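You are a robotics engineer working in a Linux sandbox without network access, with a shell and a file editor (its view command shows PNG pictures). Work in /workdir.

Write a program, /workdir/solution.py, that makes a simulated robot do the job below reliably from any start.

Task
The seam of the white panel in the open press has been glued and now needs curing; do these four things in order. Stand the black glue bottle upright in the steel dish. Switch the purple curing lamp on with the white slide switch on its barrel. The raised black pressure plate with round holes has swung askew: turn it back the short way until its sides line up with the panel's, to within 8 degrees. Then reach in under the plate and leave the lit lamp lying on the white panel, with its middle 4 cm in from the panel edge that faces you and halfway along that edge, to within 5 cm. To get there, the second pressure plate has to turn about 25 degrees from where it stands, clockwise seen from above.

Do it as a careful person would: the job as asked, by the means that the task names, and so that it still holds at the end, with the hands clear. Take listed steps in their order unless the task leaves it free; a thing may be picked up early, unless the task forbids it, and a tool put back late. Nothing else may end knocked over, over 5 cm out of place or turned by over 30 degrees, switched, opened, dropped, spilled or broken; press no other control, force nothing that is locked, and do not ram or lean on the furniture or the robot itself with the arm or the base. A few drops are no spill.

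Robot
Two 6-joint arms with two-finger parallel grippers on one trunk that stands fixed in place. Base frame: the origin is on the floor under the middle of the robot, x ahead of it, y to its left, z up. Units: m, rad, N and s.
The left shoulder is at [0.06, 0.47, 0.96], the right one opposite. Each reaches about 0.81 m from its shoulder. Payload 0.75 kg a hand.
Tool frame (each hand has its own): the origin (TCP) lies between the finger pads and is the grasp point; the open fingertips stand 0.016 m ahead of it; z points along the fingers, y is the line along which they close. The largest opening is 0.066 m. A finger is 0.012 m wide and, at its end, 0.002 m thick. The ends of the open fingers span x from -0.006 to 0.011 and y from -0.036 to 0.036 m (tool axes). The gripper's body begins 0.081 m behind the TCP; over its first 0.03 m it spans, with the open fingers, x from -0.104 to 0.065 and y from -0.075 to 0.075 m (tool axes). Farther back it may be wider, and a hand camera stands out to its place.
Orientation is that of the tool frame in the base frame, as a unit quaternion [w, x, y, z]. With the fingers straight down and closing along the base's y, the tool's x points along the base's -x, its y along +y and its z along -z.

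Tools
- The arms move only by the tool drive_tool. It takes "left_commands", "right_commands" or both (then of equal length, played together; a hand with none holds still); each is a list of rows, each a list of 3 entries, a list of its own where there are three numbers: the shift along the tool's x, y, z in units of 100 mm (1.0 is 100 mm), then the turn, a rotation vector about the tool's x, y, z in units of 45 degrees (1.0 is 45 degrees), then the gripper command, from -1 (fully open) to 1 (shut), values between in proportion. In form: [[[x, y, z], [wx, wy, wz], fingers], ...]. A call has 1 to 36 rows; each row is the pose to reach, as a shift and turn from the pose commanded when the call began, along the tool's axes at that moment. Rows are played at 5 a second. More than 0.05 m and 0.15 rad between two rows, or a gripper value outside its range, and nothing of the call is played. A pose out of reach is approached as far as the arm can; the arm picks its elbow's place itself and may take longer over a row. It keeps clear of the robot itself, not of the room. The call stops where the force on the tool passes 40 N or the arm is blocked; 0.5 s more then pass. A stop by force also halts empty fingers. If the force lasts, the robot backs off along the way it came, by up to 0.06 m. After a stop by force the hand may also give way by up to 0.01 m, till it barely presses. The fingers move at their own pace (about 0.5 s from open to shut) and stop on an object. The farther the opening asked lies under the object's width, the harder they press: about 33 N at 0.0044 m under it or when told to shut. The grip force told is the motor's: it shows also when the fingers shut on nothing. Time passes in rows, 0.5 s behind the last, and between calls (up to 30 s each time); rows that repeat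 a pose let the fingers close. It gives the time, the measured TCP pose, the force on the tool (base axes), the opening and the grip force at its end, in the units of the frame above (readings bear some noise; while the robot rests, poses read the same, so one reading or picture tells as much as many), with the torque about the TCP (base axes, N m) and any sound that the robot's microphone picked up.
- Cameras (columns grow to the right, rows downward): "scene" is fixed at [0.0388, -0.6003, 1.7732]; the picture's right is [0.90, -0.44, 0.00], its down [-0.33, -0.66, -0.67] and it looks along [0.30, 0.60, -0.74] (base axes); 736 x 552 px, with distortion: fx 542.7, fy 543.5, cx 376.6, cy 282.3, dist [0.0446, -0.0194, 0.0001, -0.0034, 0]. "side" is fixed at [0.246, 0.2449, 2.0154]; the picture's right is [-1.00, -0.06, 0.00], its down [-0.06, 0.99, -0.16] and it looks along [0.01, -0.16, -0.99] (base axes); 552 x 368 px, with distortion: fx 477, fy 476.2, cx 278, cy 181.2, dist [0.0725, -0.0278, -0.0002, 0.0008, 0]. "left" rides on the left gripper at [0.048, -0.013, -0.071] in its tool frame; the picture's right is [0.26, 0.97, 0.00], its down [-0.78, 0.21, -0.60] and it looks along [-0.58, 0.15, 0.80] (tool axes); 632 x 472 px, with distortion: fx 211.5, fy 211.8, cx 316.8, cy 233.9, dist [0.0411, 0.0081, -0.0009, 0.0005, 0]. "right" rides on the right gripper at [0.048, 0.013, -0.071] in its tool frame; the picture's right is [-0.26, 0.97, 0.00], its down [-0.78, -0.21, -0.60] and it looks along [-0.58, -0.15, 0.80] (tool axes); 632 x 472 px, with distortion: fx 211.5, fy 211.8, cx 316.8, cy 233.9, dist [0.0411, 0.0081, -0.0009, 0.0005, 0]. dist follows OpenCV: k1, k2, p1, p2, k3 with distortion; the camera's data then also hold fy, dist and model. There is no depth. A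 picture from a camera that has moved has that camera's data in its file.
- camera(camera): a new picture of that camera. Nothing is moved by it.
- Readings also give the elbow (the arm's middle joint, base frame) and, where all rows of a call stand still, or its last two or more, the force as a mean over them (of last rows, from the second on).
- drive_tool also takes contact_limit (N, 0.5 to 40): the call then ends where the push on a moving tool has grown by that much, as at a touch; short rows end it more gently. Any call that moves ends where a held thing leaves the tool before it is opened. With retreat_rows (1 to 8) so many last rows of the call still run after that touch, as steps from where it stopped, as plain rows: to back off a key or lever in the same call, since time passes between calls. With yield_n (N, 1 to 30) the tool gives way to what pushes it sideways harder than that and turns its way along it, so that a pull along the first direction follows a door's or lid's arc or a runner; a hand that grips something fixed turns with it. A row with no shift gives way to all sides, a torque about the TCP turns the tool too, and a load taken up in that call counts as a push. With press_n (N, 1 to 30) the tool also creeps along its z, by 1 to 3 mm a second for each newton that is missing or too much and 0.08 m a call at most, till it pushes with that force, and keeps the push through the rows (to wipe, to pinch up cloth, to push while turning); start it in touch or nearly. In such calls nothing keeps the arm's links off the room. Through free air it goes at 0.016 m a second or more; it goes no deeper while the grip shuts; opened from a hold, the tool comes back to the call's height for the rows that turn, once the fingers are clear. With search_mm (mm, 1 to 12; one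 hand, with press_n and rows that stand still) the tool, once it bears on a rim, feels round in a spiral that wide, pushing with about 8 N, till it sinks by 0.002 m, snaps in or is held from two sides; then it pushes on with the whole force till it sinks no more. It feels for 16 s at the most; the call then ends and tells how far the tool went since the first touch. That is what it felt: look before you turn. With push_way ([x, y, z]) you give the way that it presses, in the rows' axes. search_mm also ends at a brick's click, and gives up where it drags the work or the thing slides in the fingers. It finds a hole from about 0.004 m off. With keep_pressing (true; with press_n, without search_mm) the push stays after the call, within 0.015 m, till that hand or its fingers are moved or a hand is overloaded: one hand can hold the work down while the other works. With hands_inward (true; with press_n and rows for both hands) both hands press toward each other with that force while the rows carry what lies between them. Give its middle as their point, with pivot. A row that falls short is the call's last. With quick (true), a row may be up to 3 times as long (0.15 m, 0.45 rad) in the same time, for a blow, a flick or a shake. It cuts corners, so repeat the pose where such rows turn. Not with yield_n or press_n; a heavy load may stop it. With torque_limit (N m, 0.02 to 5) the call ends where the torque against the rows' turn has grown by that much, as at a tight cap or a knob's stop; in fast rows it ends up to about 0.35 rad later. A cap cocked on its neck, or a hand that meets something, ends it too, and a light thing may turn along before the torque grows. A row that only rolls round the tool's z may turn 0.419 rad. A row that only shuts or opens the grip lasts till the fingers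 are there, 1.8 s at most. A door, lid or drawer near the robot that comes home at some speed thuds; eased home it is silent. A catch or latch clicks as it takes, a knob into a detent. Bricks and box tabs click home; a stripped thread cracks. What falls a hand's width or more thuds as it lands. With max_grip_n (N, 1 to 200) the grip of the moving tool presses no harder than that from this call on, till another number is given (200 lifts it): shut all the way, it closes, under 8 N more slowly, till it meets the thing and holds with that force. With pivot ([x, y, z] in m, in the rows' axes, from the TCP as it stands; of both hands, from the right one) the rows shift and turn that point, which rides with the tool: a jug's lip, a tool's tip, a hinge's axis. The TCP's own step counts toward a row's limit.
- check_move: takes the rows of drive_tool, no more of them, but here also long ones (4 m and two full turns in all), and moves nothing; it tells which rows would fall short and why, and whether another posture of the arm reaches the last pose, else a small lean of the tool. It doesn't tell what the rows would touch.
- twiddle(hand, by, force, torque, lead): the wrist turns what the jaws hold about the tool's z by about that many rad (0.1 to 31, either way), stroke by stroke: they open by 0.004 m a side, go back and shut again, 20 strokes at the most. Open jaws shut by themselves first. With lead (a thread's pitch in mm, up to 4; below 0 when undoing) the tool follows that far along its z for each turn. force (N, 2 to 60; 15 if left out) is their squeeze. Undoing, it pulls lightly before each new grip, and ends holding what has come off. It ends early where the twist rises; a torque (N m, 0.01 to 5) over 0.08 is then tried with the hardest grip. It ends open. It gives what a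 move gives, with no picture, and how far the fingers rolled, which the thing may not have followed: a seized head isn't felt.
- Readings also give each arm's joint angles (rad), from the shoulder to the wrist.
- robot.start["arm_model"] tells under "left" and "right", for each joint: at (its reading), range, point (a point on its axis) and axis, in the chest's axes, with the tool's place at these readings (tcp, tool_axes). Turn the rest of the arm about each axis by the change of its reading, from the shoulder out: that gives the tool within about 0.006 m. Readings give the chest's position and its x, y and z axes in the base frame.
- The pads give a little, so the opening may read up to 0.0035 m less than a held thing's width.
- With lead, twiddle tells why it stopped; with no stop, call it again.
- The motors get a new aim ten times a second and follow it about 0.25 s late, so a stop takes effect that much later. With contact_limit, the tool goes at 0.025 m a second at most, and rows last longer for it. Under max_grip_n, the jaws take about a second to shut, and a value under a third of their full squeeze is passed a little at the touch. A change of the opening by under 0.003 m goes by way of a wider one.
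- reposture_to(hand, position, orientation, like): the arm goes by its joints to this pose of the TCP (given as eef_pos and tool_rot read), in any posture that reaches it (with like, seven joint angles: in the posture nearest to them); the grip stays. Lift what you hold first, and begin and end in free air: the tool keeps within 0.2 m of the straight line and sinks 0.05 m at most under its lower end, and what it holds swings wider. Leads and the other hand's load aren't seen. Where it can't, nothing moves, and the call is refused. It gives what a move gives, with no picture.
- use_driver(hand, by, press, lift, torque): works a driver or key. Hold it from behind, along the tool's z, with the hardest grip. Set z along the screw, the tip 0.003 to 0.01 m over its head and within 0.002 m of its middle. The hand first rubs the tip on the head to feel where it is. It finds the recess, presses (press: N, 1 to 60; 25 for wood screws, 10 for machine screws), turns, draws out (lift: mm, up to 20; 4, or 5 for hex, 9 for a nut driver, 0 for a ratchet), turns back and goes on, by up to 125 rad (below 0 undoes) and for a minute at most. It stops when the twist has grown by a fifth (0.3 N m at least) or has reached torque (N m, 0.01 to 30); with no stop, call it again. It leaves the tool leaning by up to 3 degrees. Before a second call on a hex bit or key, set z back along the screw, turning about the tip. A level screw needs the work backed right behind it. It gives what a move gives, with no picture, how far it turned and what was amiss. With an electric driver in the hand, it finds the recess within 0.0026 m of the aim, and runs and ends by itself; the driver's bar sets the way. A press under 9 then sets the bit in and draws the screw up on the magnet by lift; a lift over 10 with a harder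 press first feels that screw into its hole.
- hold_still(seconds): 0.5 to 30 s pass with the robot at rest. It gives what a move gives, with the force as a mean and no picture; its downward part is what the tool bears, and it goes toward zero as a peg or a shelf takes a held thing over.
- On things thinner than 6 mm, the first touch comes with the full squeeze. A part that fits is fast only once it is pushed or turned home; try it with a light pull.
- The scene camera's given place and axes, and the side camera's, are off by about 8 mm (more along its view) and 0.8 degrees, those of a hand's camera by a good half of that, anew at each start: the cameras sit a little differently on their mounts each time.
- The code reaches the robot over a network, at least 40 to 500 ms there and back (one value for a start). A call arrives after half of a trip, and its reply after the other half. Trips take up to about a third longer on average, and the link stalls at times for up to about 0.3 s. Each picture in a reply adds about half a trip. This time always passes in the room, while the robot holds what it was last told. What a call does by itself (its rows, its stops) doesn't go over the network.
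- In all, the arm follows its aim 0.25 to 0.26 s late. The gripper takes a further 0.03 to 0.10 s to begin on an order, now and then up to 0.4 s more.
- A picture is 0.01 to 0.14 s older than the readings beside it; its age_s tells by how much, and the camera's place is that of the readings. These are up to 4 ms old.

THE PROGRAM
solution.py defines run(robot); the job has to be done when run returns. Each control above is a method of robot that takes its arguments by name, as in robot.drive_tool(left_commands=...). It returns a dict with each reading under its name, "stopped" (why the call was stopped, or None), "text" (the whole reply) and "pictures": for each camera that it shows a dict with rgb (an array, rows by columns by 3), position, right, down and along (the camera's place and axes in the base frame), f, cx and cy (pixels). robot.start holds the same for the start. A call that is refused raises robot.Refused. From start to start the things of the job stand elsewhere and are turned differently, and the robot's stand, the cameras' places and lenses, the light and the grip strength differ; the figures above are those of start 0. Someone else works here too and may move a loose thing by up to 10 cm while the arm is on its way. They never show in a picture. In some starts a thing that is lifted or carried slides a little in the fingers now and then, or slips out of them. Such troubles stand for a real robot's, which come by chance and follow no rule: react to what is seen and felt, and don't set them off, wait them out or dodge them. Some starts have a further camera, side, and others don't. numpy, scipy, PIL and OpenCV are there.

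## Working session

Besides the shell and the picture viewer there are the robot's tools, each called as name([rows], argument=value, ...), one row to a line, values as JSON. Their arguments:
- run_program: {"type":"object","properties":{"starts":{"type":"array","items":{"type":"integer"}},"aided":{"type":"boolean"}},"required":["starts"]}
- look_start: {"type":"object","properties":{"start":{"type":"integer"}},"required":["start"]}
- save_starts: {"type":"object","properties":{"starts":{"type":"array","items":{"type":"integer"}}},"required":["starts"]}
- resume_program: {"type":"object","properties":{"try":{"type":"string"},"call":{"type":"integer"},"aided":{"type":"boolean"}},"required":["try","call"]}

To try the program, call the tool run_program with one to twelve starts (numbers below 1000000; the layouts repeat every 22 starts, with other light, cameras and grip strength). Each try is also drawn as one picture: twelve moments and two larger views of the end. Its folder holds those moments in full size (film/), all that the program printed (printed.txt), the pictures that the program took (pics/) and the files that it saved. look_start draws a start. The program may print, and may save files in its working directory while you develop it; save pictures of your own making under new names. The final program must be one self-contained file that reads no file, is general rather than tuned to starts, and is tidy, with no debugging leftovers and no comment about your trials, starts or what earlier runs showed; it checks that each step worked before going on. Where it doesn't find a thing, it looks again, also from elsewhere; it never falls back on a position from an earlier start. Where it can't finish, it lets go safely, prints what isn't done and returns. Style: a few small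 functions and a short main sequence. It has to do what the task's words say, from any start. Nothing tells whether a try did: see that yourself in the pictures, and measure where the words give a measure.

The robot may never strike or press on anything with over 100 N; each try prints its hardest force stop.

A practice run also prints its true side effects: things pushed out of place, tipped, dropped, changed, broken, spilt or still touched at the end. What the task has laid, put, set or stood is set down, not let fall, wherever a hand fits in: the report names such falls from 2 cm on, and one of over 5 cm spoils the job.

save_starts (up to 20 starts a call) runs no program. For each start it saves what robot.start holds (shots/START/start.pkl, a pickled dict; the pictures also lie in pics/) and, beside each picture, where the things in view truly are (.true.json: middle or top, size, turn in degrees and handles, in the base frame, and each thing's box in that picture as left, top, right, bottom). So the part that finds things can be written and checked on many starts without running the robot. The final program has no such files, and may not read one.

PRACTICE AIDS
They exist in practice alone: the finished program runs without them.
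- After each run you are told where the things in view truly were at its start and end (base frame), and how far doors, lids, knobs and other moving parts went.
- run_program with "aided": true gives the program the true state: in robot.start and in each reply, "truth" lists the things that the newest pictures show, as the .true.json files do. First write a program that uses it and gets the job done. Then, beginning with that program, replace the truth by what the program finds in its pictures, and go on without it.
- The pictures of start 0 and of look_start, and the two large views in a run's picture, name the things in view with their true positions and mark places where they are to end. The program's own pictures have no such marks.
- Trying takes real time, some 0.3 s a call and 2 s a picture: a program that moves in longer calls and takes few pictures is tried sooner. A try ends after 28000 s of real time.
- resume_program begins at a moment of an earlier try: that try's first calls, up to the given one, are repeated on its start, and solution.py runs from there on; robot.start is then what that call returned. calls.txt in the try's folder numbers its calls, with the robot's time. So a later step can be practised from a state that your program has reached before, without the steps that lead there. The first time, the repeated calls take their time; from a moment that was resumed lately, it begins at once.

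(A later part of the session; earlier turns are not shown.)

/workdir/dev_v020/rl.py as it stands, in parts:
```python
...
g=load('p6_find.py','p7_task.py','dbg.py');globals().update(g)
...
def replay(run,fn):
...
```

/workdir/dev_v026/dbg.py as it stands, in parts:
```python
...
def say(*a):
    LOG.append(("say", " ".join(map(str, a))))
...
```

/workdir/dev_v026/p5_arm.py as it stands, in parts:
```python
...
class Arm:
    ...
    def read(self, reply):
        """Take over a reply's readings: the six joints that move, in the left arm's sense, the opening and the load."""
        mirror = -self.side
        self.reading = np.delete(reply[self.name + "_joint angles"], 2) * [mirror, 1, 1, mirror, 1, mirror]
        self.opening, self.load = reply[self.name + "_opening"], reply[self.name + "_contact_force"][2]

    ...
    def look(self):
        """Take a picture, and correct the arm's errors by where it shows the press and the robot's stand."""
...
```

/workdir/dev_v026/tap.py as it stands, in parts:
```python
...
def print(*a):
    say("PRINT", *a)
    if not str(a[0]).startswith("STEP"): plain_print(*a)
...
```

```bash
cd /workdir/dev && cat rp.py mock.py; python - <<'E'
import glob,re,numpy as np
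R=[]
for d in sorted(glob.glob('/workdir/runs/0[12]*')):
    if int(d[14:17])<18: continue
    try: L=open(d+'/say.txt').read().split('\n')
    except: continue
    for i,l in enumerate(L):
        if l.startswith('look'):
            w=l.split();f,s=float(w[-2]),float(w[-1])
            R.append((f,s))
            if not(f>30 and s>.52):
                seen=[]
                for m in L[i+1:]:
                    if m.startswith('look'): break
                    if m.startswith('  seen'): seen.append(m.split()[1])
                print(d[14:],w[1],w[2],f,s,round(f/max(s,.01)),seen)
print(len(R))
E
```

```text
# rp.py RUN i j k ... : overlay of the program's belief on its hand views
from mock import *
import pickle
from mont import mont
g=load('p6_find.py','dbg.py');globals().update(g)
BODY=dict(press=PRESS,stand=STAND,plate=PLATE,lamp=LAMP,bottle=BOTTLE,dish=DISH)
def views(run):
    st,L=pickle.load(open(f'/workdir/runs/{run}/log.pkl','rb'));V=[]
    for e in L:
        if e[0]=='camera': pic=e[2]['pictures'][e[1]['camera']]
        elif e[0]=='view':
            v=View(pic);v.name=e[1];v.pose=e[2];v.places={BODY[k]:f for k,f in e[4].items()};v.held=e[5] and (BODY[e[5][0]],e[5][1]);v.tool=e[6]
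            v.hiders=list(zip([FINGER,OTHER_FINGER,FINGER,OTHER_FINGER,PALM,LENS,FOREARM,UPPER_ARM],[f for _,f in e[3]]));V.append(v)
    return V
def wire(v,scene,sc=2,gam=.55):
    im=cv2.resize((255*np.clip(v.rgb/1.1,0,1)**gam).astype(np.uint8),None,fx=sc,fy=sc,interpolation=cv2.INTER_CUBIC)
    for b,f in scene:
        P=apply(inv(v.pose)@f,b.points);k=P[:,2]>.02
        if b is PRESS: k&=~np.isnan(b.shades[b.part])
        for u,i in zip((v.pixels(P[k])+.5)*sc-.5,b.part[k]):
            if abs(u).max()<5000: cv2.circle(im,(int(u[0]),int(u[1])),1,[(255,0,0),(0,255,0),(0,160,255),(255,255,0),(255,0,255)][i%5],-1)
    return im
if __name__=='__main__':
    V=views(sys.argv[1]);I=[int(a) for a in sys.argv[2:]]
    mont([wire(V[i],list(V[i].places.items())+V[i].hiders[:2]+([V[i].held] if V[i].held else [])) for i in I],'/workdir/m0.png',2 if len(I)<=4 else 3,800 if len(I)<=4 else 600,1)
import sys,copy,json,time
import numpy as np
from data import start
def load(*files):
    g={}
    exec(compile(''.join(open('/workdir/dev/'+f).read() for f in ('p1_geom.py','p2_model.py','p3_vision.py','p4_kin.py','p5_arm.py')+files),'/workdir/solution.py','exec'),g);return g
class Mock:
    class Refused(Exception): pass
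    def __init__(s,g,n):
        s.g=g;s.start=start(n);s.start['truth']=json.load(open(f'/workdir/shots/{n}/pics/000_scene.true.json'))['things']
        s.r={k:v for k,v in s.start.items() if k not in('pictures','truth')};s.r['stopped']=None;s.rows=0;s.calls=0
    def drive_tool(s,**k):
        g=s.g;s.calls+=1
        for h,m in(('left',-1),('right',1)):
            if h+'_commands' in k:
                sg=np.array([m,1,1,m,1,m]);T=g['links'](np.delete(s.r[h+'_joint angles'],2)*sg)[2];p=np.eye(4)
                assert len(k[h+'_commands'])<=36
                for a,b,c in k[h+'_commands']:
                    D=g['pose'](np.array(a)/10,np.array(b)*np.pi/4);d=g['pose_vector'](np.linalg.inv(p)@D);p=D;s.rows+=1
                    assert np.linalg.norm(d[:3])<.05 and np.linalg.norm(d[3:])<.15,d
                s.r[h+'_joint angles']=list(np.insert(g['solve'](T@D)*sg,2,0));s.r[h+'_opening']=(1-c)*.033
        return dict(s.r)
    def camera(s,camera): return dict(pictures=s.start['pictures'])
018_start22 6 l 25.0 0.38 66 ['dish']
018_start22 23 r 22.0 0.7 31 ['lamp']
018_start22 24 r 8.0 0.54 15 []
018_start22 26 r 8.0 0.8 10 []
018_start22 28 r 23.0 0.85 27 []
018_start23 11 l 28.0 1.0 28 []
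018_start23 18 r 28.0 0.9 31 []
018_start23 21 r 24.0 0.51 47 []
018_start23 22 r 20.0 0.52 38 []
018_start23 23 r 20.0 0.53 38 []
018_start23 34 r 27.0 0.84 32 []
018_start24 23 r 21.0 0.66 32 []
018_start24 26 r 28.0 0.88 32 []
018_start24 27 r 22.0 0.7 31 []
018_start24 28 r 23.0 0.77 30 []
018_start24 32 r 20.0 0.95 21 []
018_start25 23 r 37.0 0.44 84 ['lamp']
018_start25 24 r 19.0 0.65 29 []
018_start25 26 r 29.0 0.7 41 []
018_start25 27 r 24.0 0.67 36 []
018_start26 18 r 18.0 0.55 33 ['lamp']
018_start26 19 r 2.0 1.0 2 []
018_start26 20 r 26.0 0.64 41 []
018_start26 21 r 19.0 0.48 40 []
018_start28 25 r 16.0 0.53 30 []
018_start28 26 r 30.0 0.6 50 []
018_start28 27 r 20.0 0.55 36 []
018_start30 20 r 29.0 0.64 45 []
018_start33 19 r 26.0 0.73 36 []
018_start33 20 r 24.0 0.56 43 []
018_start33 21 r 22.0 0.6 37 []
018_start38 20 r 7.0 1.0 7 []
018_start39 9 l 30.0 0.76 39 ['dish']
018_start39 20 r 19.0 0.71 27 []
018_start39 23 r 24.0 0.8 30 []
018_start39 24 r 22.0 0.74 30 []
018_start39 25 r 19.0 0.7 27 []
019_start0 5 l 20.0 0.83 24 ['lamp', 'dish']
019_start0 6 l 28.0 0.39 72 ['dish']
019_start0 9 l 24.0 0.83 29 []
019_start0 23 r 21.0 0.7 30 ['lamp']
019_start0 24 r 6.0 0.72 8 []
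019_start0 25 r 24.0 0.79 30 []
019_start0 31 r 12.0 0.74 16 []
019_start0 32 r 27.0 0.74 36 []
019_start0 33 r 11.0 0.58 19 []
019_start0 39 r 10.0 0.59 17 []
019_start0 44 r 25.0 0.84 30 []
019_start0 45 r 15.0 0.79 19 []
019_start0 55 r 10.0 0.83 12 []
019_start0 62 r 21.0 0.62 34 []
019_start15 7 l 26.0 0.68 38 []
019_start15 23 r 23.0 0.56 41 []
019_start15 24 r 30.0 0.89 34 []
019_start15 28 r 27.0 0.44 61 []
019_start15 40 r 22.0 0.6 37 ['lamp']
019_start15 41 r 0.0 0.0 0 []
019_start15 42 r 9.0 0.61 15 []
019_start15 43 r 30.0 0.72 42 []
019_start15 50 r 57.0 0.48 119 []
019_start15 60 r 4.0 0.55 7 []
019_start15 61 r 30.0 0.9 33 []
019_start15 62 r 14.0 0.72 19 []
019_start15 63 r 11.0 0.64 17 []
019_start15 70 r 20.0 1.0 20 []
019_start4 15 r 11.0 0.47 23 ['lamp']
019_start4 26 r 16.0 0.61 26 []
019_start4 27 r 17.0 0.79 22 []
019_start4 30 r 28.0 0.42 67 ['lamp']
019_start4 31 r 25.0 0.56 45 []
019_start9 9 l 25.0 0.9 28 []
019_start9 13 r 21.0 0.69 30 ['lamp']
019_start9 14 r 0.0 0.0 0 []
019_start9 18 r 25.0 0.53 47 ['lamp']
019_start9 19 r 16.0 0.54 30 []
019_start9 24 r 14.0 0.74 19 []
019_start9 29 r 17.0 0.74 23 []
019_start9 42 r 11.0 0.52 21 ['lamp']
019_start9 43 r 2.0 0.4 5 []
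019_start9 44 r 17.0 0.62 27 []
019_start9 45 r 9.0 0.44 20 []
020_start27 5 l 19.0 0.7 27 ['lamp']
020_start27 7 l 30.0 0.8 38 []
020_start27 10 l 23.0 1.0 23 ['dish']
020_start27 15 r 24.0 0.81 30 []
020_start27 16 r 24.0 0.61 39 []
020_start27 17 r 21.0 0.6 35 []
020_start27 30 r 26.0 1.0 26 []
020_start27 37 r 26.0 0.53 49 []
020_start29 45 l 26.0 0.67 39 ['lamp']
020_start31 10 l 85.0 0.24 354 ['dish']
020_start31 11 l 25.0 0.16 156 []
020_start31 12 l 32.0 0.21 152 []
020_start31 13 l 94.0 0.42 224 []
020_start31 14 l 50.0 0.25 200 ['dish']
020_start31 15 l 80.0 0.52 154 ['lamp']
020_start31 22 l 157.0 0.47 334 ['dish']
020_start31 23 l 42.0 0.29 145 []
020_start31 24 l 54.0 0.39 138 []
020_start31 25 l 97.0 0.46 211 ['lamp']
020_start31 26 l 48.0 0.24 200 ['dish']
020_start31 36 l 57.0 0.31 184 []
020_start31 37 l 86.0 0.41 210 ['lamp']
020_start31 38 l 49.0 0.2 245 ['dish']
020_start31 39 l 70.0 0.34 206 ['lamp']
020_start31 46 l 83.0 0.23 361 []
020_start31 48 l 49.0 0.28 175 ['lamp', 'dish']
020_start31 51 l 110.0 0.44 250 ['lamp']
020_start31 61 l 90.0 0.43 209 ['lamp']
020_start31 85 l 112.0 0.52 215 ['lamp']
020_start32 5 l 20.0 0.91 22 []
020_start32 26 r 21.0 0.69 30 []
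020_start32 27 r 22.0 0.65 34 []
020_start34 5 l 12.0 0.66 18 ['lamp']
020_start34 6 l 41.0 0.49 84 ['dish']
020_start34 9 l 13.0 0.95 14 []
020_start34 10 l 34.0 0.52 65 ['dish', 'bottle']
020_start34 21 r 17.0 0.71 24 []
020_start35 11 r 28.0 0.35 80 ['dish']
020_start35 16 r 34.0 0.42 81 ['dish']
020_start35 21 r 23.0 0.31 74 ['dish']
020_start35 39 l 131.0 0.46 285 ['dish']
020_start35 54 r 63.0 0.39 162 []
020_start35 64 r 3.0 0.27 11 []
020_start35 65 r 0.0 0.0 0 []
020_start35 67 r 21.0 1.0 21 []
020_start35 68 r 20.0 0.89 22 []
020_start35 72 r 25.0 0.54 46 []
020_start36 5 l 30.0 0.93 32 ['lamp']
020_start36 21 r 17.0 0.67 25 []
020_start36 25 r 27.0 0.83 33 []
020_start37 5 l 30.0 0.7 43 []
020_start37 27 r 9.0 0.4 22 []
020_start37 28 r 24.0 0.58 41 []
020_start37 30 r 23.0 0.69 33 []
020_start37 31 r 20.0 0.6 33 []
020_start37 35 r 27.0 0.76 36 []
020_start42 4 l 50.0 0.38 132 ['lamp', 'bottle']
020_start42 5 l 26.0 0.63 41 ['lamp']
020_start42 22 r 25.0 0.64 39 []
020_start42 23 r 29.0 0.59 49 []
020_start42 29 r 27.0 0.78 35 []
020_start46 23 r 20.0 0.84 24 []
020_start46 24 r 27.0 0.79 34 []
020_start46 25 r 25.0 0.8 31 []
020_start46 29 r 26.0 1.0 26 []
021_start31 14 r 21.0 0.66 32 []
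021_start31 17 r 28.0 1.0 28 ['lamp']
021_start31 18 r 7.0 1.0 7 []
021_start31 19 r 27.0 0.78 35 []
021_start31 20 r 24.0 0.49 49 []
021_start31 35 r 10.0 0.49 20 ['lamp']
021_start31 36 r 3.0 0.5 6 []
021_start31 37 r 22.0 0.94 23 []
021_start31 39 r 29.0 1.0 29 []
021_start32 5 l 20.0 0.95 21 ['dish']
021_start32 7 l 29.0 0.63 46 []
021_start32 20 r 21.0 0.71 30 []
021_start32 21 r 24.0 0.69 35 []
021_start35 27 r 17.0 0.86 20 []
021_start35 30 r 24.0 0.74 32 []
021_start35 31 r 25.0 0.84 30 []
021_start37 26 r 5.0 0.32 16 []
021_start37 29 r 22.0 0.68 32 []
021_start37 30 r 21.0 0.68 31 []
021_start37 34 r 28.0 0.72 39 []
021_start42 6 l 49.0 0.52 94 ['lamp']
021_start42 9 l 27.0 0.99 27 ['lamp']
021_start42 22 r 26.0 0.65 40 []
021_start42 25 r 30.0 0.88 34 []
021_start42 29 r 27.0 0.83 33 []
022_start40 7 l 15.0 0.79 19 []
022_start40 15 r 24.0 0.67 36 ['lamp']
022_start41 21 r 28.0 0.54 52 []
022_start43 6 l 19.0 0.89 21 []
022_start43 15 r 28.0 0.6 47 ['lamp']
022_start43 22 r 13.0 0.7 19 []
022_start43 31 r 18.0 0.95 19 []
022_start44 19 r 22.0 0.72 31 ['lamp']
022_start44 20 r 9.0 0.66 14 []
022_start44 21 r 13.0 0.48 27 []
022_start44 22 r 13.0 0.49 27 []
022_start44 24 r 21.0 0.85 25 []
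022_start44 28 r 30.0 0.75 40 []
022_start45 5 l 12.0 0.51 24 []
022_start45 7 l 27.0 0.89 30 ['dish']
022_start45 10 l 14.0 1.0 14 []
022_start45 28 r 20.0 0.49 41 []
022_start47 20 r 25.0 0.78 32 ['lamp']
022_start47 21 r 6.0 0.69 9 []
022_start47 22 r 27.0 0.7 39 []
022_start47 24 r 25.0 0.66 38 []
022_start47 25 r 21.0 0.64 33 []
022_start47 29 r 30.0 0.93 32 []
022_start48 13 r 15.0 0.47 32 ['lamp']
022_start48 14 r 0.0 0.0 0 []
022_start48 15 r 18.0 0.5 36 []
022_start48 16 r 15.0 0.41 37 []
022_start48 39 r 19.0 0.58 33 []
022_start48 40 r 17.0 0.56 30 []
022_start48 44 r 30.0 0.68 44 []
022_start49 20 r 7.0 0.78 9 []
022_start49 21 r 23.0 0.69 33 []
022_start49 22 r 22.0 0.76 29 []
022_start50 21 r 19.0 0.5 38 []
022_start50 22 r 23.0 0.52 44 []
022_start50 23 r 20.0 0.53 38 []
022_start51 21 r 28.0 0.97 29 []
022_start52 21 r 14.0 0.67 21 []
022_start52 22 r 29.0 0.61 48 []
022_start52 24 r 22.0 0.71 31 []
022_start52 25 r 20.0 0.7 29 []
022_start52 29 r 20.0 0.74 27 []
022_start53 10 l 6.0 0.67 9 ['dish']
022_start53 14 r 22.0 0.69 32 ['lamp']
022_start53 16 r 30.0 0.58 52 ['lamp']
022_start53 18 r 20.0 0.65 31 []
022_start53 22 r 30.0 0.76 39 []
023_start54 5 l 5.0 1.0 5 []
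023_start54 21 r 18.0 0.65 28 []
023_start55 16 r 19.0 0.63 30 []
023_start55 17 r 24.0 0.54 44 []
023_start55 18 r 20.0 0.53 38 []
023_start56 22 r 14.0 0.64 22 []
023_start56 26 r 22.0 0.83 27 []
023_start57 27 r 20.0 0.82 24 []
023_start57 31 r 27.0 0.85 32 []
023_start58 9 l 30.0 0.8 38 ['dish']
023_start58 21 r 12.0 0.62 19 []
023_start58 24 r 28.0 0.88 32 []
023_start58 25 r 25.0 0.87 29 []
023_start59 5 l 30.0 0.71 42 []
023_start59 21 r 3.0 1.0 3 []
023_start59 24 r 23.0 0.73 32 []
023_start59 25 r 21.0 0.69 30 []
023_start59 29 r 21.0 0.6 35 []
023_start60 20 r 19.0 0.56 34 ['lamp']
023_start60 21 r 5.0 1.0 5 []
023_start60 23 r 22.0 0.48 46 []
023_start60 24 r 23.0 0.54 43 []
023_start60 34 r 26.0 0.93 28 []
023_start61 17 r 26.0 0.6 43 ['lamp']
023_start61 24 r 23.0 0.88 26 []
023_start62 14 l 25.0 1.0 25 []
023_start62 19 r 20.0 0.68 29 ['lamp']
023_start63 20 r 29.0 0.61 48 []
023_start64 21 r 19.0 0.72 26 ['dish', 'bottle']
023_start64 22 r 13.0 0.46 28 []
023_start65 6 l 21.0 0.93 23 []
023_start65 24 r 19.0 0.75 25 []
023_start65 30 r 24.0 0.53 45 []
025_start66 11 l 28.0 0.63 44 ['lamp']
025_start66 21 r 23.0 0.75 31 ['lamp']
025_start66 22 r 10.0 0.74 14 []
025_start66 26 r 21.0 0.79 27 []
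025_start71 15 r 22.0 0.81 27 []
025_start71 16 r 24.0 0.6 40 []
025_start71 17 r 22.0 0.59 37 []
025_start71 48 r 26.0 0.74 35 []
025_start73 4 l 77.0 0.5 154 ['dish', 'bottle']
025_start73 22 r 10.0 0.41 24 ['bottle']
025_start73 23 r 23.0 0.8 29 []
025_start73 29 r 16.0 0.89 18 []
025_start73 46 r 17.0 0.92 18 []
026_start78 24 r 16.0 0.67 24 []
026_start78 25 r 25.0 0.57 44 []
026_start78 26 r 29.0 0.61 48 []
026_start79 24 r 17.0 0.78 22 []
026_start79 28 r 30.0 0.85 35 []
026_start80 5 l 17.0 0.89 19 []
026_start80 25 r 12.0 0.97 12 []
026_start80 28 r 30.0 0.76 39 []
026_start80 29 r 27.0 0.74 36 []
026_start81 5 l 24.0 0.73 33 []
026_start81 20 r 20.0 0.53 38 []
026_start81 21 r 8.0 0.59 14 []
026_start81 24 r 24.0 0.85 28 []
026_start82 9 r 30.0 0.22 136 ['dish']
026_start82 11 l 5.0 0.54 9 []
026_start82 12 r 29.0 0.35 83 ['dish']
026_start82 13 l 10.0 0.76 13 []
026_start82 14 l 11.0 0.66 17 []
026_start82 16 l 17.0 0.71 24 []
026_start82 18 r 25.0 0.18 139 ['dish']
026_start82 20 l 10.0 0.56 18 []
026_start82 28 r 56.0 0.44 127 ['dish']
026_start82 31 r 43.0 0.4 108 ['dish']
026_start82 35 r 30.0 0.47 64 ['lamp']
026_start82 36 r 16.0 0.76 21 ['lamp']
026_start82 37 r 3.0 0.33 9 []
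026_start82 38 r 11.0 0.3 37 []
026_start82 39 r 11.0 0.29 38 []
026_start82 40 r 12.0 0.36 33 []
026_start82 53 r 17.0 1.0 17 []
026_start83 24 r 30.0 0.99 30 []
026_start83 26 r 19.0 0.83 23 []
026_start83 27 r 16.0 0.76 21 []
026_start83 31 r 24.0 0.52 46 []
026_start84 7 l 14.0 0.78 18 []
026_start84 14 l 26.0 0.87 30 []
026_start84 19 r 24.0 0.81 30 ['lamp']
026_start85 9 l 27.0 0.84 32 ['dish']
026_start85 20 r 34.0 0.52 65 []
026_start86 5 l 34.0 0.52 65 ['lamp']
026_start86 9 l 15.0 0.85 18 ['lamp']
026_start87 6 l 19.0 0.9 21 []
026_start87 14 r 30.0 0.6 50 ['lamp']
026_start87 22 r 8.0 0.3 27 []
026_start87 23 r 29.0 0.48 60 []
026_start87 24 r 24.0 0.73 33 []
026_start87 26 r 20.0 0.77 26 []
026_start93 24 r 29.0 0.65 45 []
026_start95 24 r 26.0 0.62 42 []
026_start95 25 r 27.0 0.82 33 []
026_start95 26 r 22.0 0.73 30 []
2892
```

```bash
cd /workdir/dev && export OMP_NUM_THREADS=1 OPENBLAS_NUM_THREADS=1 && sed -n 150,330p ../runs/026_start82/say.txt | grep -v '^    ' ; python rp.py 026_start82 9 12 15 18
```

```text
settle 0 2.7 [ 2. 11.  6.  3.  4.  4.]
down [ 0.1 -1.4  1.3] 12
look 22 l [-0.212  0.145  0.863] [58. 26. -1.] d 0.3 0.1 44 0.74
hand [93.8, 93.8] [-0.1, -0.1, -0.1, -0.0, -0.2, -0.0]
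route 0.029 3
look 23 l [-0.255  0.074  0.953] [60. 50.  1.] d 1.0 0.1 52 0.6
  seen dish [-0.22  0.26  0.8 ] 0.0 1.0
  seen bottle [-0.211  0.147  0.801] 0.0 1.0
route 0.029 3
plan left 28 [-0.211  0.151  0.865] [-90.  48.   0.] to [-0.22   0.26   0.814] 12
route 0.029 7
look 24 l [-0.274  0.049  0.952] [-77.  55.  11.] d 0.3 0.1 137 0.94
  seen lamp [-0.118 -0.039  0.8  ] 71.7 1.0
roll 0 0 0.07
route 0.029 5
look 25 l [-0.207  0.189  0.916] [-88.  47.   1.] d 1.4 0.3 168 0.72
  seen lamp [-0.117 -0.04   0.8  ] 72.4 1.0
  seen bottle [-0.211  0.145  0.804] 0.0 1.0
roll 0 0 nan
settle 2 0.8 [ 3. 11.  5.  3.  2.  3.]
settle 1 1.4 [ 3. 11.  6.  3.  3.  4.]
grip 0.0453
look 26 l [-0.214  0.15   0.873] [-91.  49.  -1.] d 1.4 0.2 75 0.86
hand [41.8, 41.9] [2.7, -0.3, 0.2, -0.2, -1.6, 0.3]
route 0.029 4
look 27 l [-0.22   0.262  0.938] [-78.  49.   0.] d 2.0 0.5 130 0.93
hand [73.5, 74.7] [0.1, 0.0, -0.2, -0.0, -0.1, -0.0]
route 0.029 3
look 28 r [-0.303  0.122  0.982] [59. 52. -2.] d 0.0 0.0 56 0.44
  seen dish [-0.244  0.242  0.8  ] 0.0 1.0
route 0.029 3
look 29 l [-0.222  0.264  0.937] [-78.  49.  -0.] d 0.4 0.2 118 0.94
hand [75.3, 75.3] [0.0, 0.0, -0.0, -0.0, -0.0, -0.0]
look 30 l [-0.242  0.243  0.935] [-90.  50.  -0.] d 0.9 0.2 100 0.79
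hand [76.3, 76.3] [-0.1, -0.0, 0.2, 0.0, 0.1, 0.0]
route 0.029 3
look 31 r [-0.323  0.105  0.99 ] [58. 51. -1.] d 0.0 0.0 43 0.4
  seen dish [-0.244  0.24   0.8  ] 0.0 1.0
route 0.029 3
settle 0 3.5 [ 3. 11.  6.  3.  3.  4.]
down [ 0.8 -1.   2.5] 10
look 32 l [-0.242  0.244  0.883] [-90.  49.  -1.] d 0.7 0.3 43 0.9
hand [58.5, 63.3] [0.1, 0.0, -0.0, 0.0, -0.7, -0.0]
look 33 l [-0.26   0.325  0.974] [-80.  50.   0.] d 1.3 0.4 215 0.89
  seen dish [-0.218  0.26   0.8  ] 0.0 1.0
  seen bottle [-0.244  0.242  0.816] 0.0 1.0
  seen plate [0. 0. 0.] 25.3 1.0
PRINT STEP switching the lamp on
look 34 r [-0.187 -0.181  0.988] [56. 49. -4.] d 15.1 3.1 125 0.61
  seen lamp [-0.117 -0.039  0.8  ] 73.0 1.0
  seen dish [-0.224  0.25   0.8  ] 0.0 1.0
  seen plate [0. 0. 0.] 28.1 1.0
roll 0 0 nan
plan left -1000 [-0.116 -0.036  0.85 ] [73. 50. -0.] to [-0.117 -0.039  0.8  ] 73
route 0.029 3
plan right -3 [-0.136 -0.099  0.819] [ 59.  46. 180.] to [-0.21 -0.25  0.8 ] 80
route 0.029 3
look 35 r [-0.223 -0.125  0.875] [ 76.  47. 131.] d 0.0 0.0 30 0.47
  seen lamp [-0.121 -0.037  0.806] 73.6 1.0
roll 0 -9 0.13
route 0.029 3
look 36 r [-0.151 -0.125  0.852] [ 59.  46. 180.] d 0.0 0.0 16 0.76
  seen lamp [-0.119 -0.029  0.806] 74.1 1.0
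roll 0 -9 0.09
settle 2 0.8 [ 2. 11.  7.  5.  4.  4.]
settle 1 1.6 [ 2. 11.  7.  1.  4.  1.]
grip 0.0282
look 37 r [-0.142 -0.085  0.828] [ 61.  46. 179.] d 0.0 0.0 3 0.33
hand [39.3, 70.4] [-8.0, -0.3, -0.9, 3.6, 10.2, -4.6]
route 0.029 3
look 38 r [-0.215 -0.204  0.842] [  92.   56. -180.] d 0.0 0.0 11 0.3
hand [115.1, 133.0] [5.0, 0.9, -4.2, -3.6, -7.3, 4.3]
look 39 r [-0.22  -0.157  0.833] [ 100.   49. -180.] d 0.0 0.0 11 0.29
hand [130.0, 132.0] [0.0, -0.1, 0.2, -0.2, 0.2, 0.0]
settle 0 1.9 [ 2. 11.  7.  1.  4.  1.]
down [1.2 2.2 7.3] 16
look 40 r [-0.22  -0.153  0.824] [ 100.   48. -179.] d 0.0 0.0 12 0.36
hand [134.0, 134.0] [0.3, 0.1, -0.3, 0.2, -1.2, 0.1]
route 0.029 3
look 41 r [-0.204 -0.207  0.897] [  98.   35. -180.] d 4.4 1.9 66 0.6
  seen lamp [-0.228 -0.09   0.799] 98.0 1.0
roll 0 0 0.05
plan right 30 [-0.233 -0.083  0.847] [  23.   70. -150.] to [-0.228 -0.09   0.799] 98
route 0.029 6
look 42 r [-0.292 -0.247  0.882] [169.  70.  96.] d 4.2 1.2 93 0.55
  seen lamp [-0.214 -0.106  0.804] 97.8 1.0
roll 0 0 0.34
PRINT Setback: the thing has been moved.
look 43 r [-0.244 -0.167  0.97 ] [81. 66.  0.] d 17.5 0.9 133 0.79
  seen dish [-0.222  0.256  0.8  ] 0.0 1.0
  seen bottle [-0.246  0.241  0.816] 0.0 1.0
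look 44 r [-0.382 -0.134  0.957] [ -5.  37. 175.] d 21.2 4.2 156 0.82
  seen lamp [-0.227 -0.104  0.8  ] 97.3 1.0
  seen dish [-0.222  0.252  0.8  ] 0.0 1.0
```

View /workdir/m0.png

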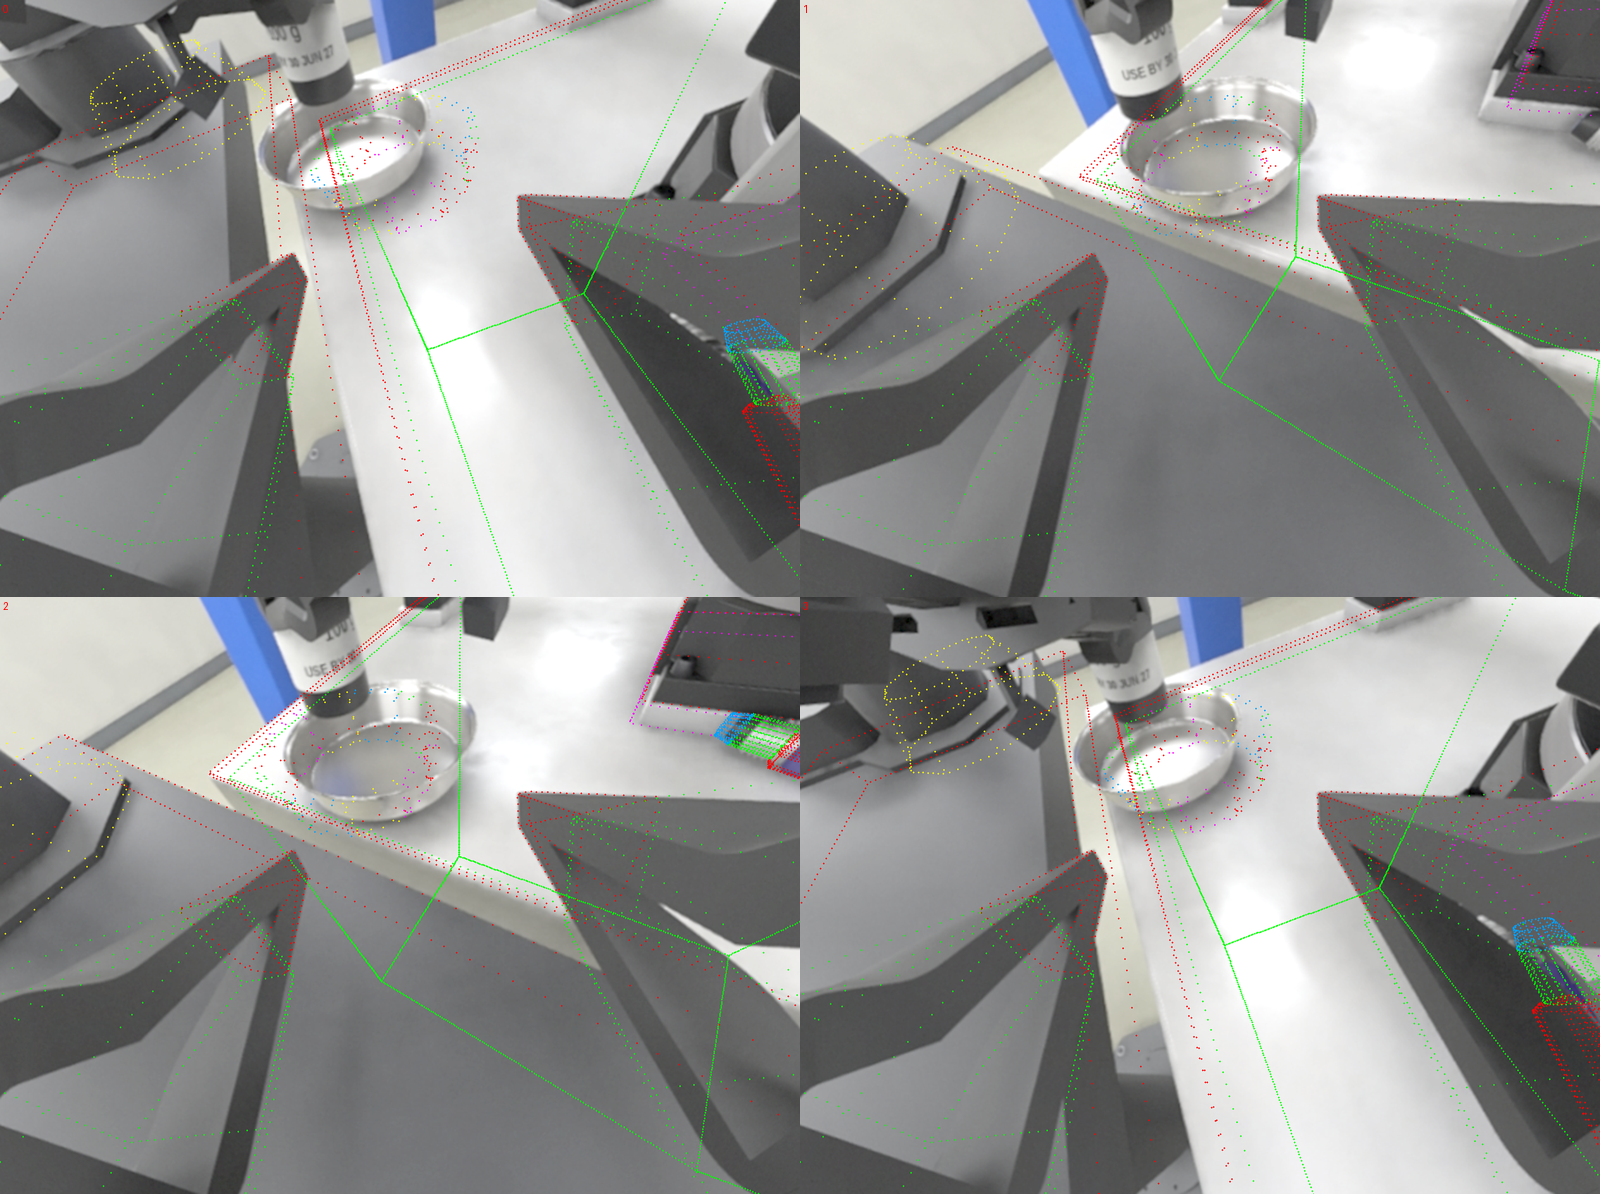

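```bash
cd /workdir/dev && export OMP_NUM_THREADS=1 OPENBLAS_NUM_THREADS=1 && cat > t46.py <<'E'
from rl import *
np.set_printoptions(linewidth=200,suppress=True,precision=1)
def fn(i,a,e):
    got=[];g['debug']=lambda k,*x:got.append(x) if k=='look' else 0
    v=a.look();_,_,before,found,share=got[-1]
    if a.name==sys.argv[2]:
        print(i,round(found),round(share,2),'q',np.degrees(a.joints).round(),'err',a.errors*1000,'sd',np.sqrt(np.diag(a.spread))*1000,flush=True)
replay(sys.argv[1],fn)
E
python t46.py 026_start82 right; cat p2_model.py p4_kin.py
```

```text
1 306 0.87 q [ 49. -28.  99.   2.  98.  -1.] err [ 57.4 -44.5  27.7  51.4 -30.2 -18.3  18.2 -10.5] sd [17.3 12.5  9.3  4.9  5.7 16.5  0.5  5.2]
9 30 0.22 q [ 66.  21. 117. 152.  29.  19.] err [ 57.4 -44.5  27.7  51.4 -30.2 -18.3  18.2 -10.5] sd [17.7 12.9  9.9  9.5  7.  17.2  0.5  5.2]
12 30 0.36 q [103.  44.  74. -82.  58. -71.] err [ 57.4 -44.5  27.7  51.4 -30.2 -18.3  18.2 -10.5] sd [18.5 13.7 10.9 14.4  8.8 18.3  0.5  5.2]
15 82 0.7 q [100.  41.  82. -84.  58. -69.] err [ 36.5 -42.5  50.8  66.  -13.  -56.1  18.5  -7.4] sd [2.  7.4 8.4 8.6 4.4 7.9 0.5 2.3]
18 25 0.17 q [ 65.  20. 118. 153.  29.  18.] err [ 36.5 -42.5  50.8  66.  -13.  -56.1  18.5  -7.4] sd [ 5.4  8.5  9.4 13.2  6.7  9.9  0.5  2.3]
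28 56 0.45 q [ 83.  27.  74. -21.  45.  33.] err [ 36.5 -42.5  50.8  66.  -13.  -56.1  18.5  -7.4] sd [ 7.3  9.4 10.2 16.4  8.2 11.4  0.5  2.3]
31 44 0.41 q [ 85.  23.  80. -24.  43.  38.] err [ 36.5 -42.5  50.8  66.  -13.  -56.1  18.5  -7.4] sd [ 8.5 10.1 10.8 18.6  9.3 12.5  0.5  2.3]
34 125 0.61 q [ 46. -17. 132.  16.  25. -26.] err [ 21.4 -49.7  40.9  36.6 -36.9 -60.7  18.5  -9.4] sd [ 4.8  7.2  6.   9.   4.9 11.3  0.5  2.1]
35 30 0.47 q [ 51.   4. 137.  92.  17.  20.] err [ 21.4 -49.7  40.9  36.6 -36.9 -60.7  18.5  -9.4] sd [ 5.5  7.6  6.4 10.5  5.6 11.8  0.5  2.1]
36 16 0.82 q [ 47.  13. 131. 135.  11.  37.] err [ 21.4 -49.7  40.9  36.6 -36.9 -60.7  18.5  -9.4] sd [ 5.9  7.7  6.6 11.2  6.  12.   0.5  2.1]
37 3 0.38 q [ 50.  22. 123. 135.  11.  36.] err [ 21.4 -49.7  40.9  36.6 -36.9 -60.7  18.5  -9.4] sd [ 6.1  7.9  6.8 11.7  6.2 12.1  0.5  2.1]
38 11 0.3 q [ 34.   6. 139.  64.  32.  67.] err [ 21.4 -49.7  40.9  36.6 -36.9 -60.7  18.5  -9.4] sd [ 6.6  8.1  7.1 12.7  6.7 12.5  0.5  2.1]
39 11 0.29 q [ 38.  14. 133.  76.  37.  53.] err [ 21.4 -49.7  40.9  36.6 -36.9 -60.7  18.5  -9.4] sd [ 6.7  8.2  7.2 13.   6.8 12.6  0.5  2.1]
40 12 0.36 q [ 38.  16. 133.  79.  37.  50.] err [ 21.4 -49.7  40.9  36.6 -36.9 -60.7  18.5  -9.4] sd [ 6.7  8.2  7.2 13.   6.8 12.6  0.5  2.1]
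41 66 0.61 q [ 21.   6. 138.  77.  55.  44.] err [ 14.2 -50.   45.   55.2 -47.5 -54.6  18.5  -8.4] sd [5.8 6.2 5.7 8.6 4.2 8.5 0.5 1.9]
42 93 0.56 q [ 45.  -1. 130.  18.  63. -38.] err [ 11.8 -55.8  40.9  34.4 -50.6 -48.2  18.   -8.4] sd [6.2 5.7 5.7 5.6 4.9 6.3 0.3 1.8]
43 133 0.79 q [ 49. -10. 122.  17.  49. -41.] err [ 25.  -14.4  -5.2  17.8 -36.1 -26.6   1.9  -4.4] sd [13.2 13.2 13.8 10.2  7.2 16.9  0.7  7.1]
44 156 0.82 q [105.  10. 114. -49.  84. -57.] err [  0.7 -16.2  13.1  58.2 -43.7 -76.8   1.7 -13.8] sd [2.4 6.2 6.7 3.6 4.1 4.3 0.5 2.9]
45 45 0.74 q [ 83.  15. 106. -33.  66. -78.] err [  0.3 -17.   13.1  57.6 -43.9 -76.6   1.9 -14.2] sd [2.5 5.6 6.4 3.8 4.5 4.7 0.4 2.7]
46 41 0.81 q [ 69.  19. 102. -23.  57. -91.] err [ -0.9 -15.7  12.1  56.9 -43.6 -75.7   2.  -14.5] sd [2.7 3.9 6.3 4.7 4.6 5.  0.4 2.6]
47 37 0.79 q [ 71.  21.  99. -24.  57. -90.] err [ -0.4 -16.   12.2  58.8 -43.3 -75.5   2.1 -14.5] sd [2.9 4.2 6.4 5.3 4.9 5.4 0.3 2.6]
50 197 0.86 q [ 62. -20. 123.  -2.  53.   2.] err [  0.9 -13.9   7.1  58.8 -37.3 -79.3   2.1 -13.3] sd [3.3 4.4 4.7 3.9 4.  5.3 0.3 2. ]
51 82 0.65 q [ 41.   0. 130.  47.  47. -83.] err [ -1.6 -12.3  10.1  58.3 -44.  -75.2   2.  -13.7] sd [3.8 4.1 4.8 5.7 4.  5.2 0.3 1.9]
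52 57 0.8 q [  29.   13.  134.   76.   44. -132.] err [ -1.5 -15.1  14.1  58.1 -46.5 -73.1   2.  -13.4] sd [4.4 3.9 4.3 6.5 3.4 5.5 0.3 1.9]
53 17 1.0 q [  35.   19.  132.   83.   40. -135.] err [ -1.5 -15.1  14.1  58.1 -46.5 -73.1   2.  -13.4] sd [4.5 4.  4.4 7.  3.6 5.7 0.3 1.9]
54 92 0.78 q [67.  6. 97. -4. 37. -3.] err [ -5.6 -18.2  13.   52.3 -44.2 -73.6   1.9 -12.8] sd [2.7 3.7 4.8 5.1 3.8 5.5 0.2 1.8]
55 77 0.9 q [ 72.  29.  68. -44.  73.  82.] err [ -8.  -17.4  15.8  61.5 -46.2 -81.4   1.9 -12.1] sd [1.8 3.5 4.9 3.9 4.2 3.4 0.2 1.5]
56 61 0.71 q [ 73.  28.  72. -46.  70.  85.] err [ -8.1 -17.9  16.4  62.3 -46.  -83.8   1.9 -11.9] sd [1.8 3.3 5.  3.7 4.2 3.  0.2 1.5]
57 257 0.82 q [ 79.   5.  72. -34.  81.  58.] err [ -8.  -17.9  13.8  64.1 -43.4 -85.2   1.9 -11.2] sd [2.1 3.6 4.9 3.3 3.7 2.9 0.2 1.3]

# ---------------------------------------------------------------- shapes of the workplace and the robot

TABLE_Z, TABLE_EDGE, PANEL_Z, PANEL_HALF = 0.8, -0.2841, 0.986, 0.1383
DISH_FLOOR, DISH_RIM, CAP_HEIGHT, CAP_WIDTH = 0.014, 0.042, 0.118, 0.026
PLATE_Z, PLATE_HALF, PLATE_TOUCH = 1.1074, 0.1411, 0.1495
SWITCH_OFF, SWITCH_TRAVEL, SWITCH_TOP = 0.008, 0.008, 0.033


def around(corners):
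    """A part and its copies a quarter turn apart."""
    return [apply(flat_pose(0, 0, 0, k * np.pi / 2), corners) for k in range(4)]


def lengthwise(corners):
    """A part made about z, laid along the lamp's axis."""
    return apply(pose((0, 0, 0.013), (0, np.pi / 2, 0)), corners)


STAND = Body([(box((-0.24, 0.177), (-0.602, 0.602), (0.772, 0.8364)), BLACK),
              (box((-0.22, -0.16), (-0.04, 0.04), (0.838, 1.9)), UNKNOWN)]
             + [(turned((0.11, 0.8364), (0.07, 0.9), sides=10) + [0.06, y, 0], UNKNOWN) for y in (-0.47, 0.47)], 0.01)

PRESS = Body(
    [(box((TABLE_EDGE, 0.2937), (-0.4217, 0.4431), (0.795, TABLE_Z)), WHITE),
     (box((-0.275, 0.28), (-0.41, 0.43), (0.0, 0.79)), GREY),
     (square(PANEL_HALF, (0.978, PANEL_Z), 0.0224), WHITE),
     (square(0.1587, (0.9594, 0.9764), 0.029), BLACK),
     (box((-0.085, 0.09), (-0.088, 0.092), (TABLE_Z, 0.816)), WHITE),
     (box((-0.0832, 0.085), (-0.082, 0.0912), (0.818, 0.85)), BLACK),
     (turned((0.095, 0.85), (0.095, 0.9), (0.08, 0.9594)), UNKNOWN),
     (box((-0.1, -0.06), (-0.1, -0.06), (0.81, 0.9)), UNKNOWN),
     (box((-0.045, 0.06), (-0.33, -0.085), (0.81, 0.895)), UNKNOWN),
     (np.r_[box((-0.105, -0.06), (-0.315, -0.255), (0.8, 0.9)),
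            box((-0.06, -0.02), (-0.345, -0.29), (0.94, 0.98))], UNKNOWN),
     (np.r_[box((-0.06, -0.02), (-0.345, -0.29), (0.94, 0.98)),
            box((0.08, 0.12), (-0.4, -0.32), (1.0, 1.12))], UNKNOWN),
     (box((0.08, 0.2), (0.365, 0.43), (0.8, 1.2)), UNKNOWN),
     (box((0.08, 0.2), (-0.42, -0.35), (0.8, 1.2)), UNKNOWN),
     (box((0.065, 0.22), (-0.43, 0.48), (1.19, 1.24)), UNKNOWN),
     (square(0.05, (1.118, 1.245), 0.05), UNKNOWN),
     (box((-0.085, 0.2), (-0.09, 0.115), (1.24, 1.8)), UNKNOWN),
     (box((-0.1, -0.015), (0.505, 0.605), (0.0, 1.3)), UNKNOWN),
     (np.array([(x, y, z) for x, z in ((-0.1, 1.325), (-0.035, 1.36), (0.1, 1.11), (0.0, 1.11))
                for y in (0.405, 0.73)]), UNKNOWN)]
    + [(corners, UNKNOWN) for corners in around(box((-0.158, -0.112), (-0.023, 0.023), (0.895, 0.95)))]
    + [(corners, UNKNOWN) for corners in around(box((-0.161, -0.11), (-0.036, 0.036), (0.946, 0.9594)))], 0.006)

PLATE = Body([(square(PLATE_HALF, (PLATE_Z - 0.01, PLATE_Z + 0.01), 0.0196), BLACK)], 0.006)
SOLID = {PLATE: Body([(square(PLATE_TOUCH, (PLATE_Z - 0.01, PLATE_Z + 0.012), 0.01), UNKNOWN)], 0.02)}

BOTTLE = Body([(turned((0.02, 0), (0.023, 0.003), (0.023, 0.0177), sides=24), BLACK),
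               (turned((0.023, 0.0177), (0.023, 0.0705), sides=24), SHINY),
               (turned((0.023, 0.0705), (0.023, 0.0798), (0.02, 0.0874), (0.012, 0.1005), sides=24), BLACK),
               (turned((0.0138, 0.1005), (0.0138, 0.106)), 0.8),
               (turned((0.0138, 0.106), (0.0135, 0.123)), WHITE)], 0.003)

DISH_WALL = turned((0.063, 0), (0.066, 0), (0.071, DISH_RIM), (0.076, DISH_RIM), sides=10).reshape(4, 10, 3)
DISH = Body([(turned((0.066, 0), (0.066, DISH_FLOOR), sides=10), SHINY)]
            + [(DISH_WALL[:, [k - 1, k]].reshape(8, 3), SHINY) for k in range(10)], 0.02)
FILLED = {DISH: Body([(turned((0.066, 0), (0.076, DISH_RIM), sides=10), UNKNOWN)], 0.02)}

BARREL = np.r_[square(0.0128, (-0.0737, 0.0378), 0.005), square(0.0118, [-0.0761], 0.0043),
               square(0.0096, (-0.0771, 0.0406), 0.0027)]
LAMP = Body([(lengthwise(BARREL), PURPLE),
             (lengthwise(turned((0.0105, 0.0406), (0.0105, 0.0674))), 0.8),
             (lengthwise(turned((0.0102, 0.0674), (0.0078, 0.078))), BLACK),
             (box((-0.0253, -0.0145), (-0.0035, 0.0035), (0.0258, 0.0261)), WHITE),
             (box((-0.0774, -0.0771), (-0.0065, 0.0065), (0.0083, 0.0173)), WHITE)], 0.002)
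SWITCH = Body([(box((-0.0062, 0.0062), (-0.0044, 0.0044), (0.026, SWITCH_TOP)), WHITE)], 0.002)

FINGERTIP = np.r_[box((-0.0017, 0.0079), (0, 0.003), [0.016]),
                  [(0.014, 0.0159, -0.014), (0.014, 0.003, -0.014), (-0.0124, 0.003, -0.014), (-0.008, 0.012, -0.014)]]
FINGER_ROOT = np.r_[box((-0.0124, 0.014), (0.001, 0.016), (-0.015, -0.014)),
                    box((-0.022, 0.026), (0.002, 0.036), (-0.05, -0.045)),
                    box((-0.025, 0.02), (0.002, 0.04), (-0.081, -0.08))]
FINGER = Body([(FINGERTIP, BLACK), (FINGER_ROOT, UNKNOWN)], 0.002)
OTHER_FINGER = Body([(corners * [1, -1, 1], shade) for corners, shade in FINGER.parts], 0.002)

PALM = Body([(box((-0.034, 0.034), (-0.075, 0.075), (-0.106, -0.081), 0.015), UNKNOWN),
             (box((-0.028, 0.028), (-0.03, 0.03), (-0.22, -0.106)), UNKNOWN),
             (box((-0.104, -0.028), (-0.023, 0.023), (-0.135, -0.088)), UNKNOWN)], 0.014)
LENS = Body([(box((0.03, 0.065), (-0.028, 0.028), (-0.095, -0.063)), UNKNOWN)], 0.014)
FOREARM = Body([(box((-0.04, 0.32), (-0.03, 0.03), (-0.03, 0.03)), UNKNOWN)], 0.02)
UPPER_ARM = Body([(np.r_[box((-0.03, 0.03), (-0.03, 0.03), (0.0, 0.01)),
                         box((-0.02, 0.09), (-0.045, 0.045), (0.28, 0.33))], UNKNOWN)], 0.03)


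# ---------------------------------------------------------------- kinematics

SHOULDER, UPPER, FORE, HAND = np.array([0.06, 0.47, 0.96]), np.array([0.05955, 0.0, 0.3]), 0.3, 0.2
TOOL_AXES = pose(turn=(0, np.pi / 2, 0))
LOWEST, HIGHEST = np.array([-2.6, -1.8, 0.55, -3.03, 0.1, -3.03]), np.array([2.6, 1.2, 2.95, 3.03, 2.17, 3.03])
HOME = np.array([-0.5, -0.45, 1.7, 0.0, 1.75, 0.0])


def spin(axis, angles):
    """Poses that turn about a coordinate axis."""
    i, j = (axis + 1) % 3, (axis + 2) % 3
    result = np.tile(np.eye(4), np.shape(angles) + (1, 1))
    result[..., i, i] = result[..., j, j] = np.cos(angles)
    result[..., j, i], result[..., i, j] = np.sin(angles), -np.sin(angles)
    return result


def aim(point, yaw, pitch, roll=0.0):
    """Tool poses from the fingers' heading, their dip below the horizontal and their roll."""
    result = spin(2, yaw) @ spin(1, pitch) @ spin(0, roll) @ TOOL_AXES
    result = result + np.zeros(np.shape(point)[:-1] + (4, 4))
    result[..., :3, 3] = point
    return result


def links(joints):
    """Poses of upper arm, forearm and tool in the shoulder's frame."""
    waist, shoulder, elbow, twist, wrist, roll = np.moveaxis(joints, -1, 0)
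    upper = spin(2, waist) @ spin(1, shoulder)
    fore = upper @ pose(UPPER) @ spin(1, elbow - np.pi / 2)
    hand = fore @ pose((FORE, 0, 0)) @ spin(0, twist) @ spin(1, wrist) @ spin(0, roll)
    return upper, fore, hand @ pose((HAND, 0, 0)) @ TOOL_AXES


def solve(tool):
    """Joints for tool poses in the shoulder's frame; NaN where out of reach."""
    x, y, z = np.moveaxis(tool[..., :3, 3] - HAND * tool[..., :3, 2], -1, 0)
    waist, out, length = np.arctan2(y, x), np.hypot(x, y), np.linalg.norm(UPPER)
    span = np.hypot(out, z)
    cosine = (length ** 2 + span ** 2 - FORE ** 2) / (2 * length * span)
    lean = np.arctan2(out, z) - np.arccos(np.where(cosine < 1, cosine, np.nan))
    dip = np.arctan2(length * np.cos(lean) - z, out - length * np.sin(lean))
    shoulder = lean - np.arctan2(UPPER[0], UPPER[2])
    rest = spin(1, -dip) @ spin(2, -waist) @ tool @ TOOL_AXES.T
    return np.stack([waist, shoulder, dip - shoulder + np.pi / 2, np.arctan2(rest[..., 1, 0], -rest[..., 2, 0]),
                     np.arccos(rest[..., 0, 0].clip(-1, 1)), np.arctan2(rest[..., 0, 1], rest[..., 0, 2])], -1)


def hand_parts(opening):
    """The bodies of a hand with their poses in the tool's frame, the two fingers first."""
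    return [(FINGER, pose((0, opening / 2, 0))), (OTHER_FINGER, pose((0, -opening / 2, 0))),
            (PALM, np.eye(4)), (LENS, np.eye(4))]
```

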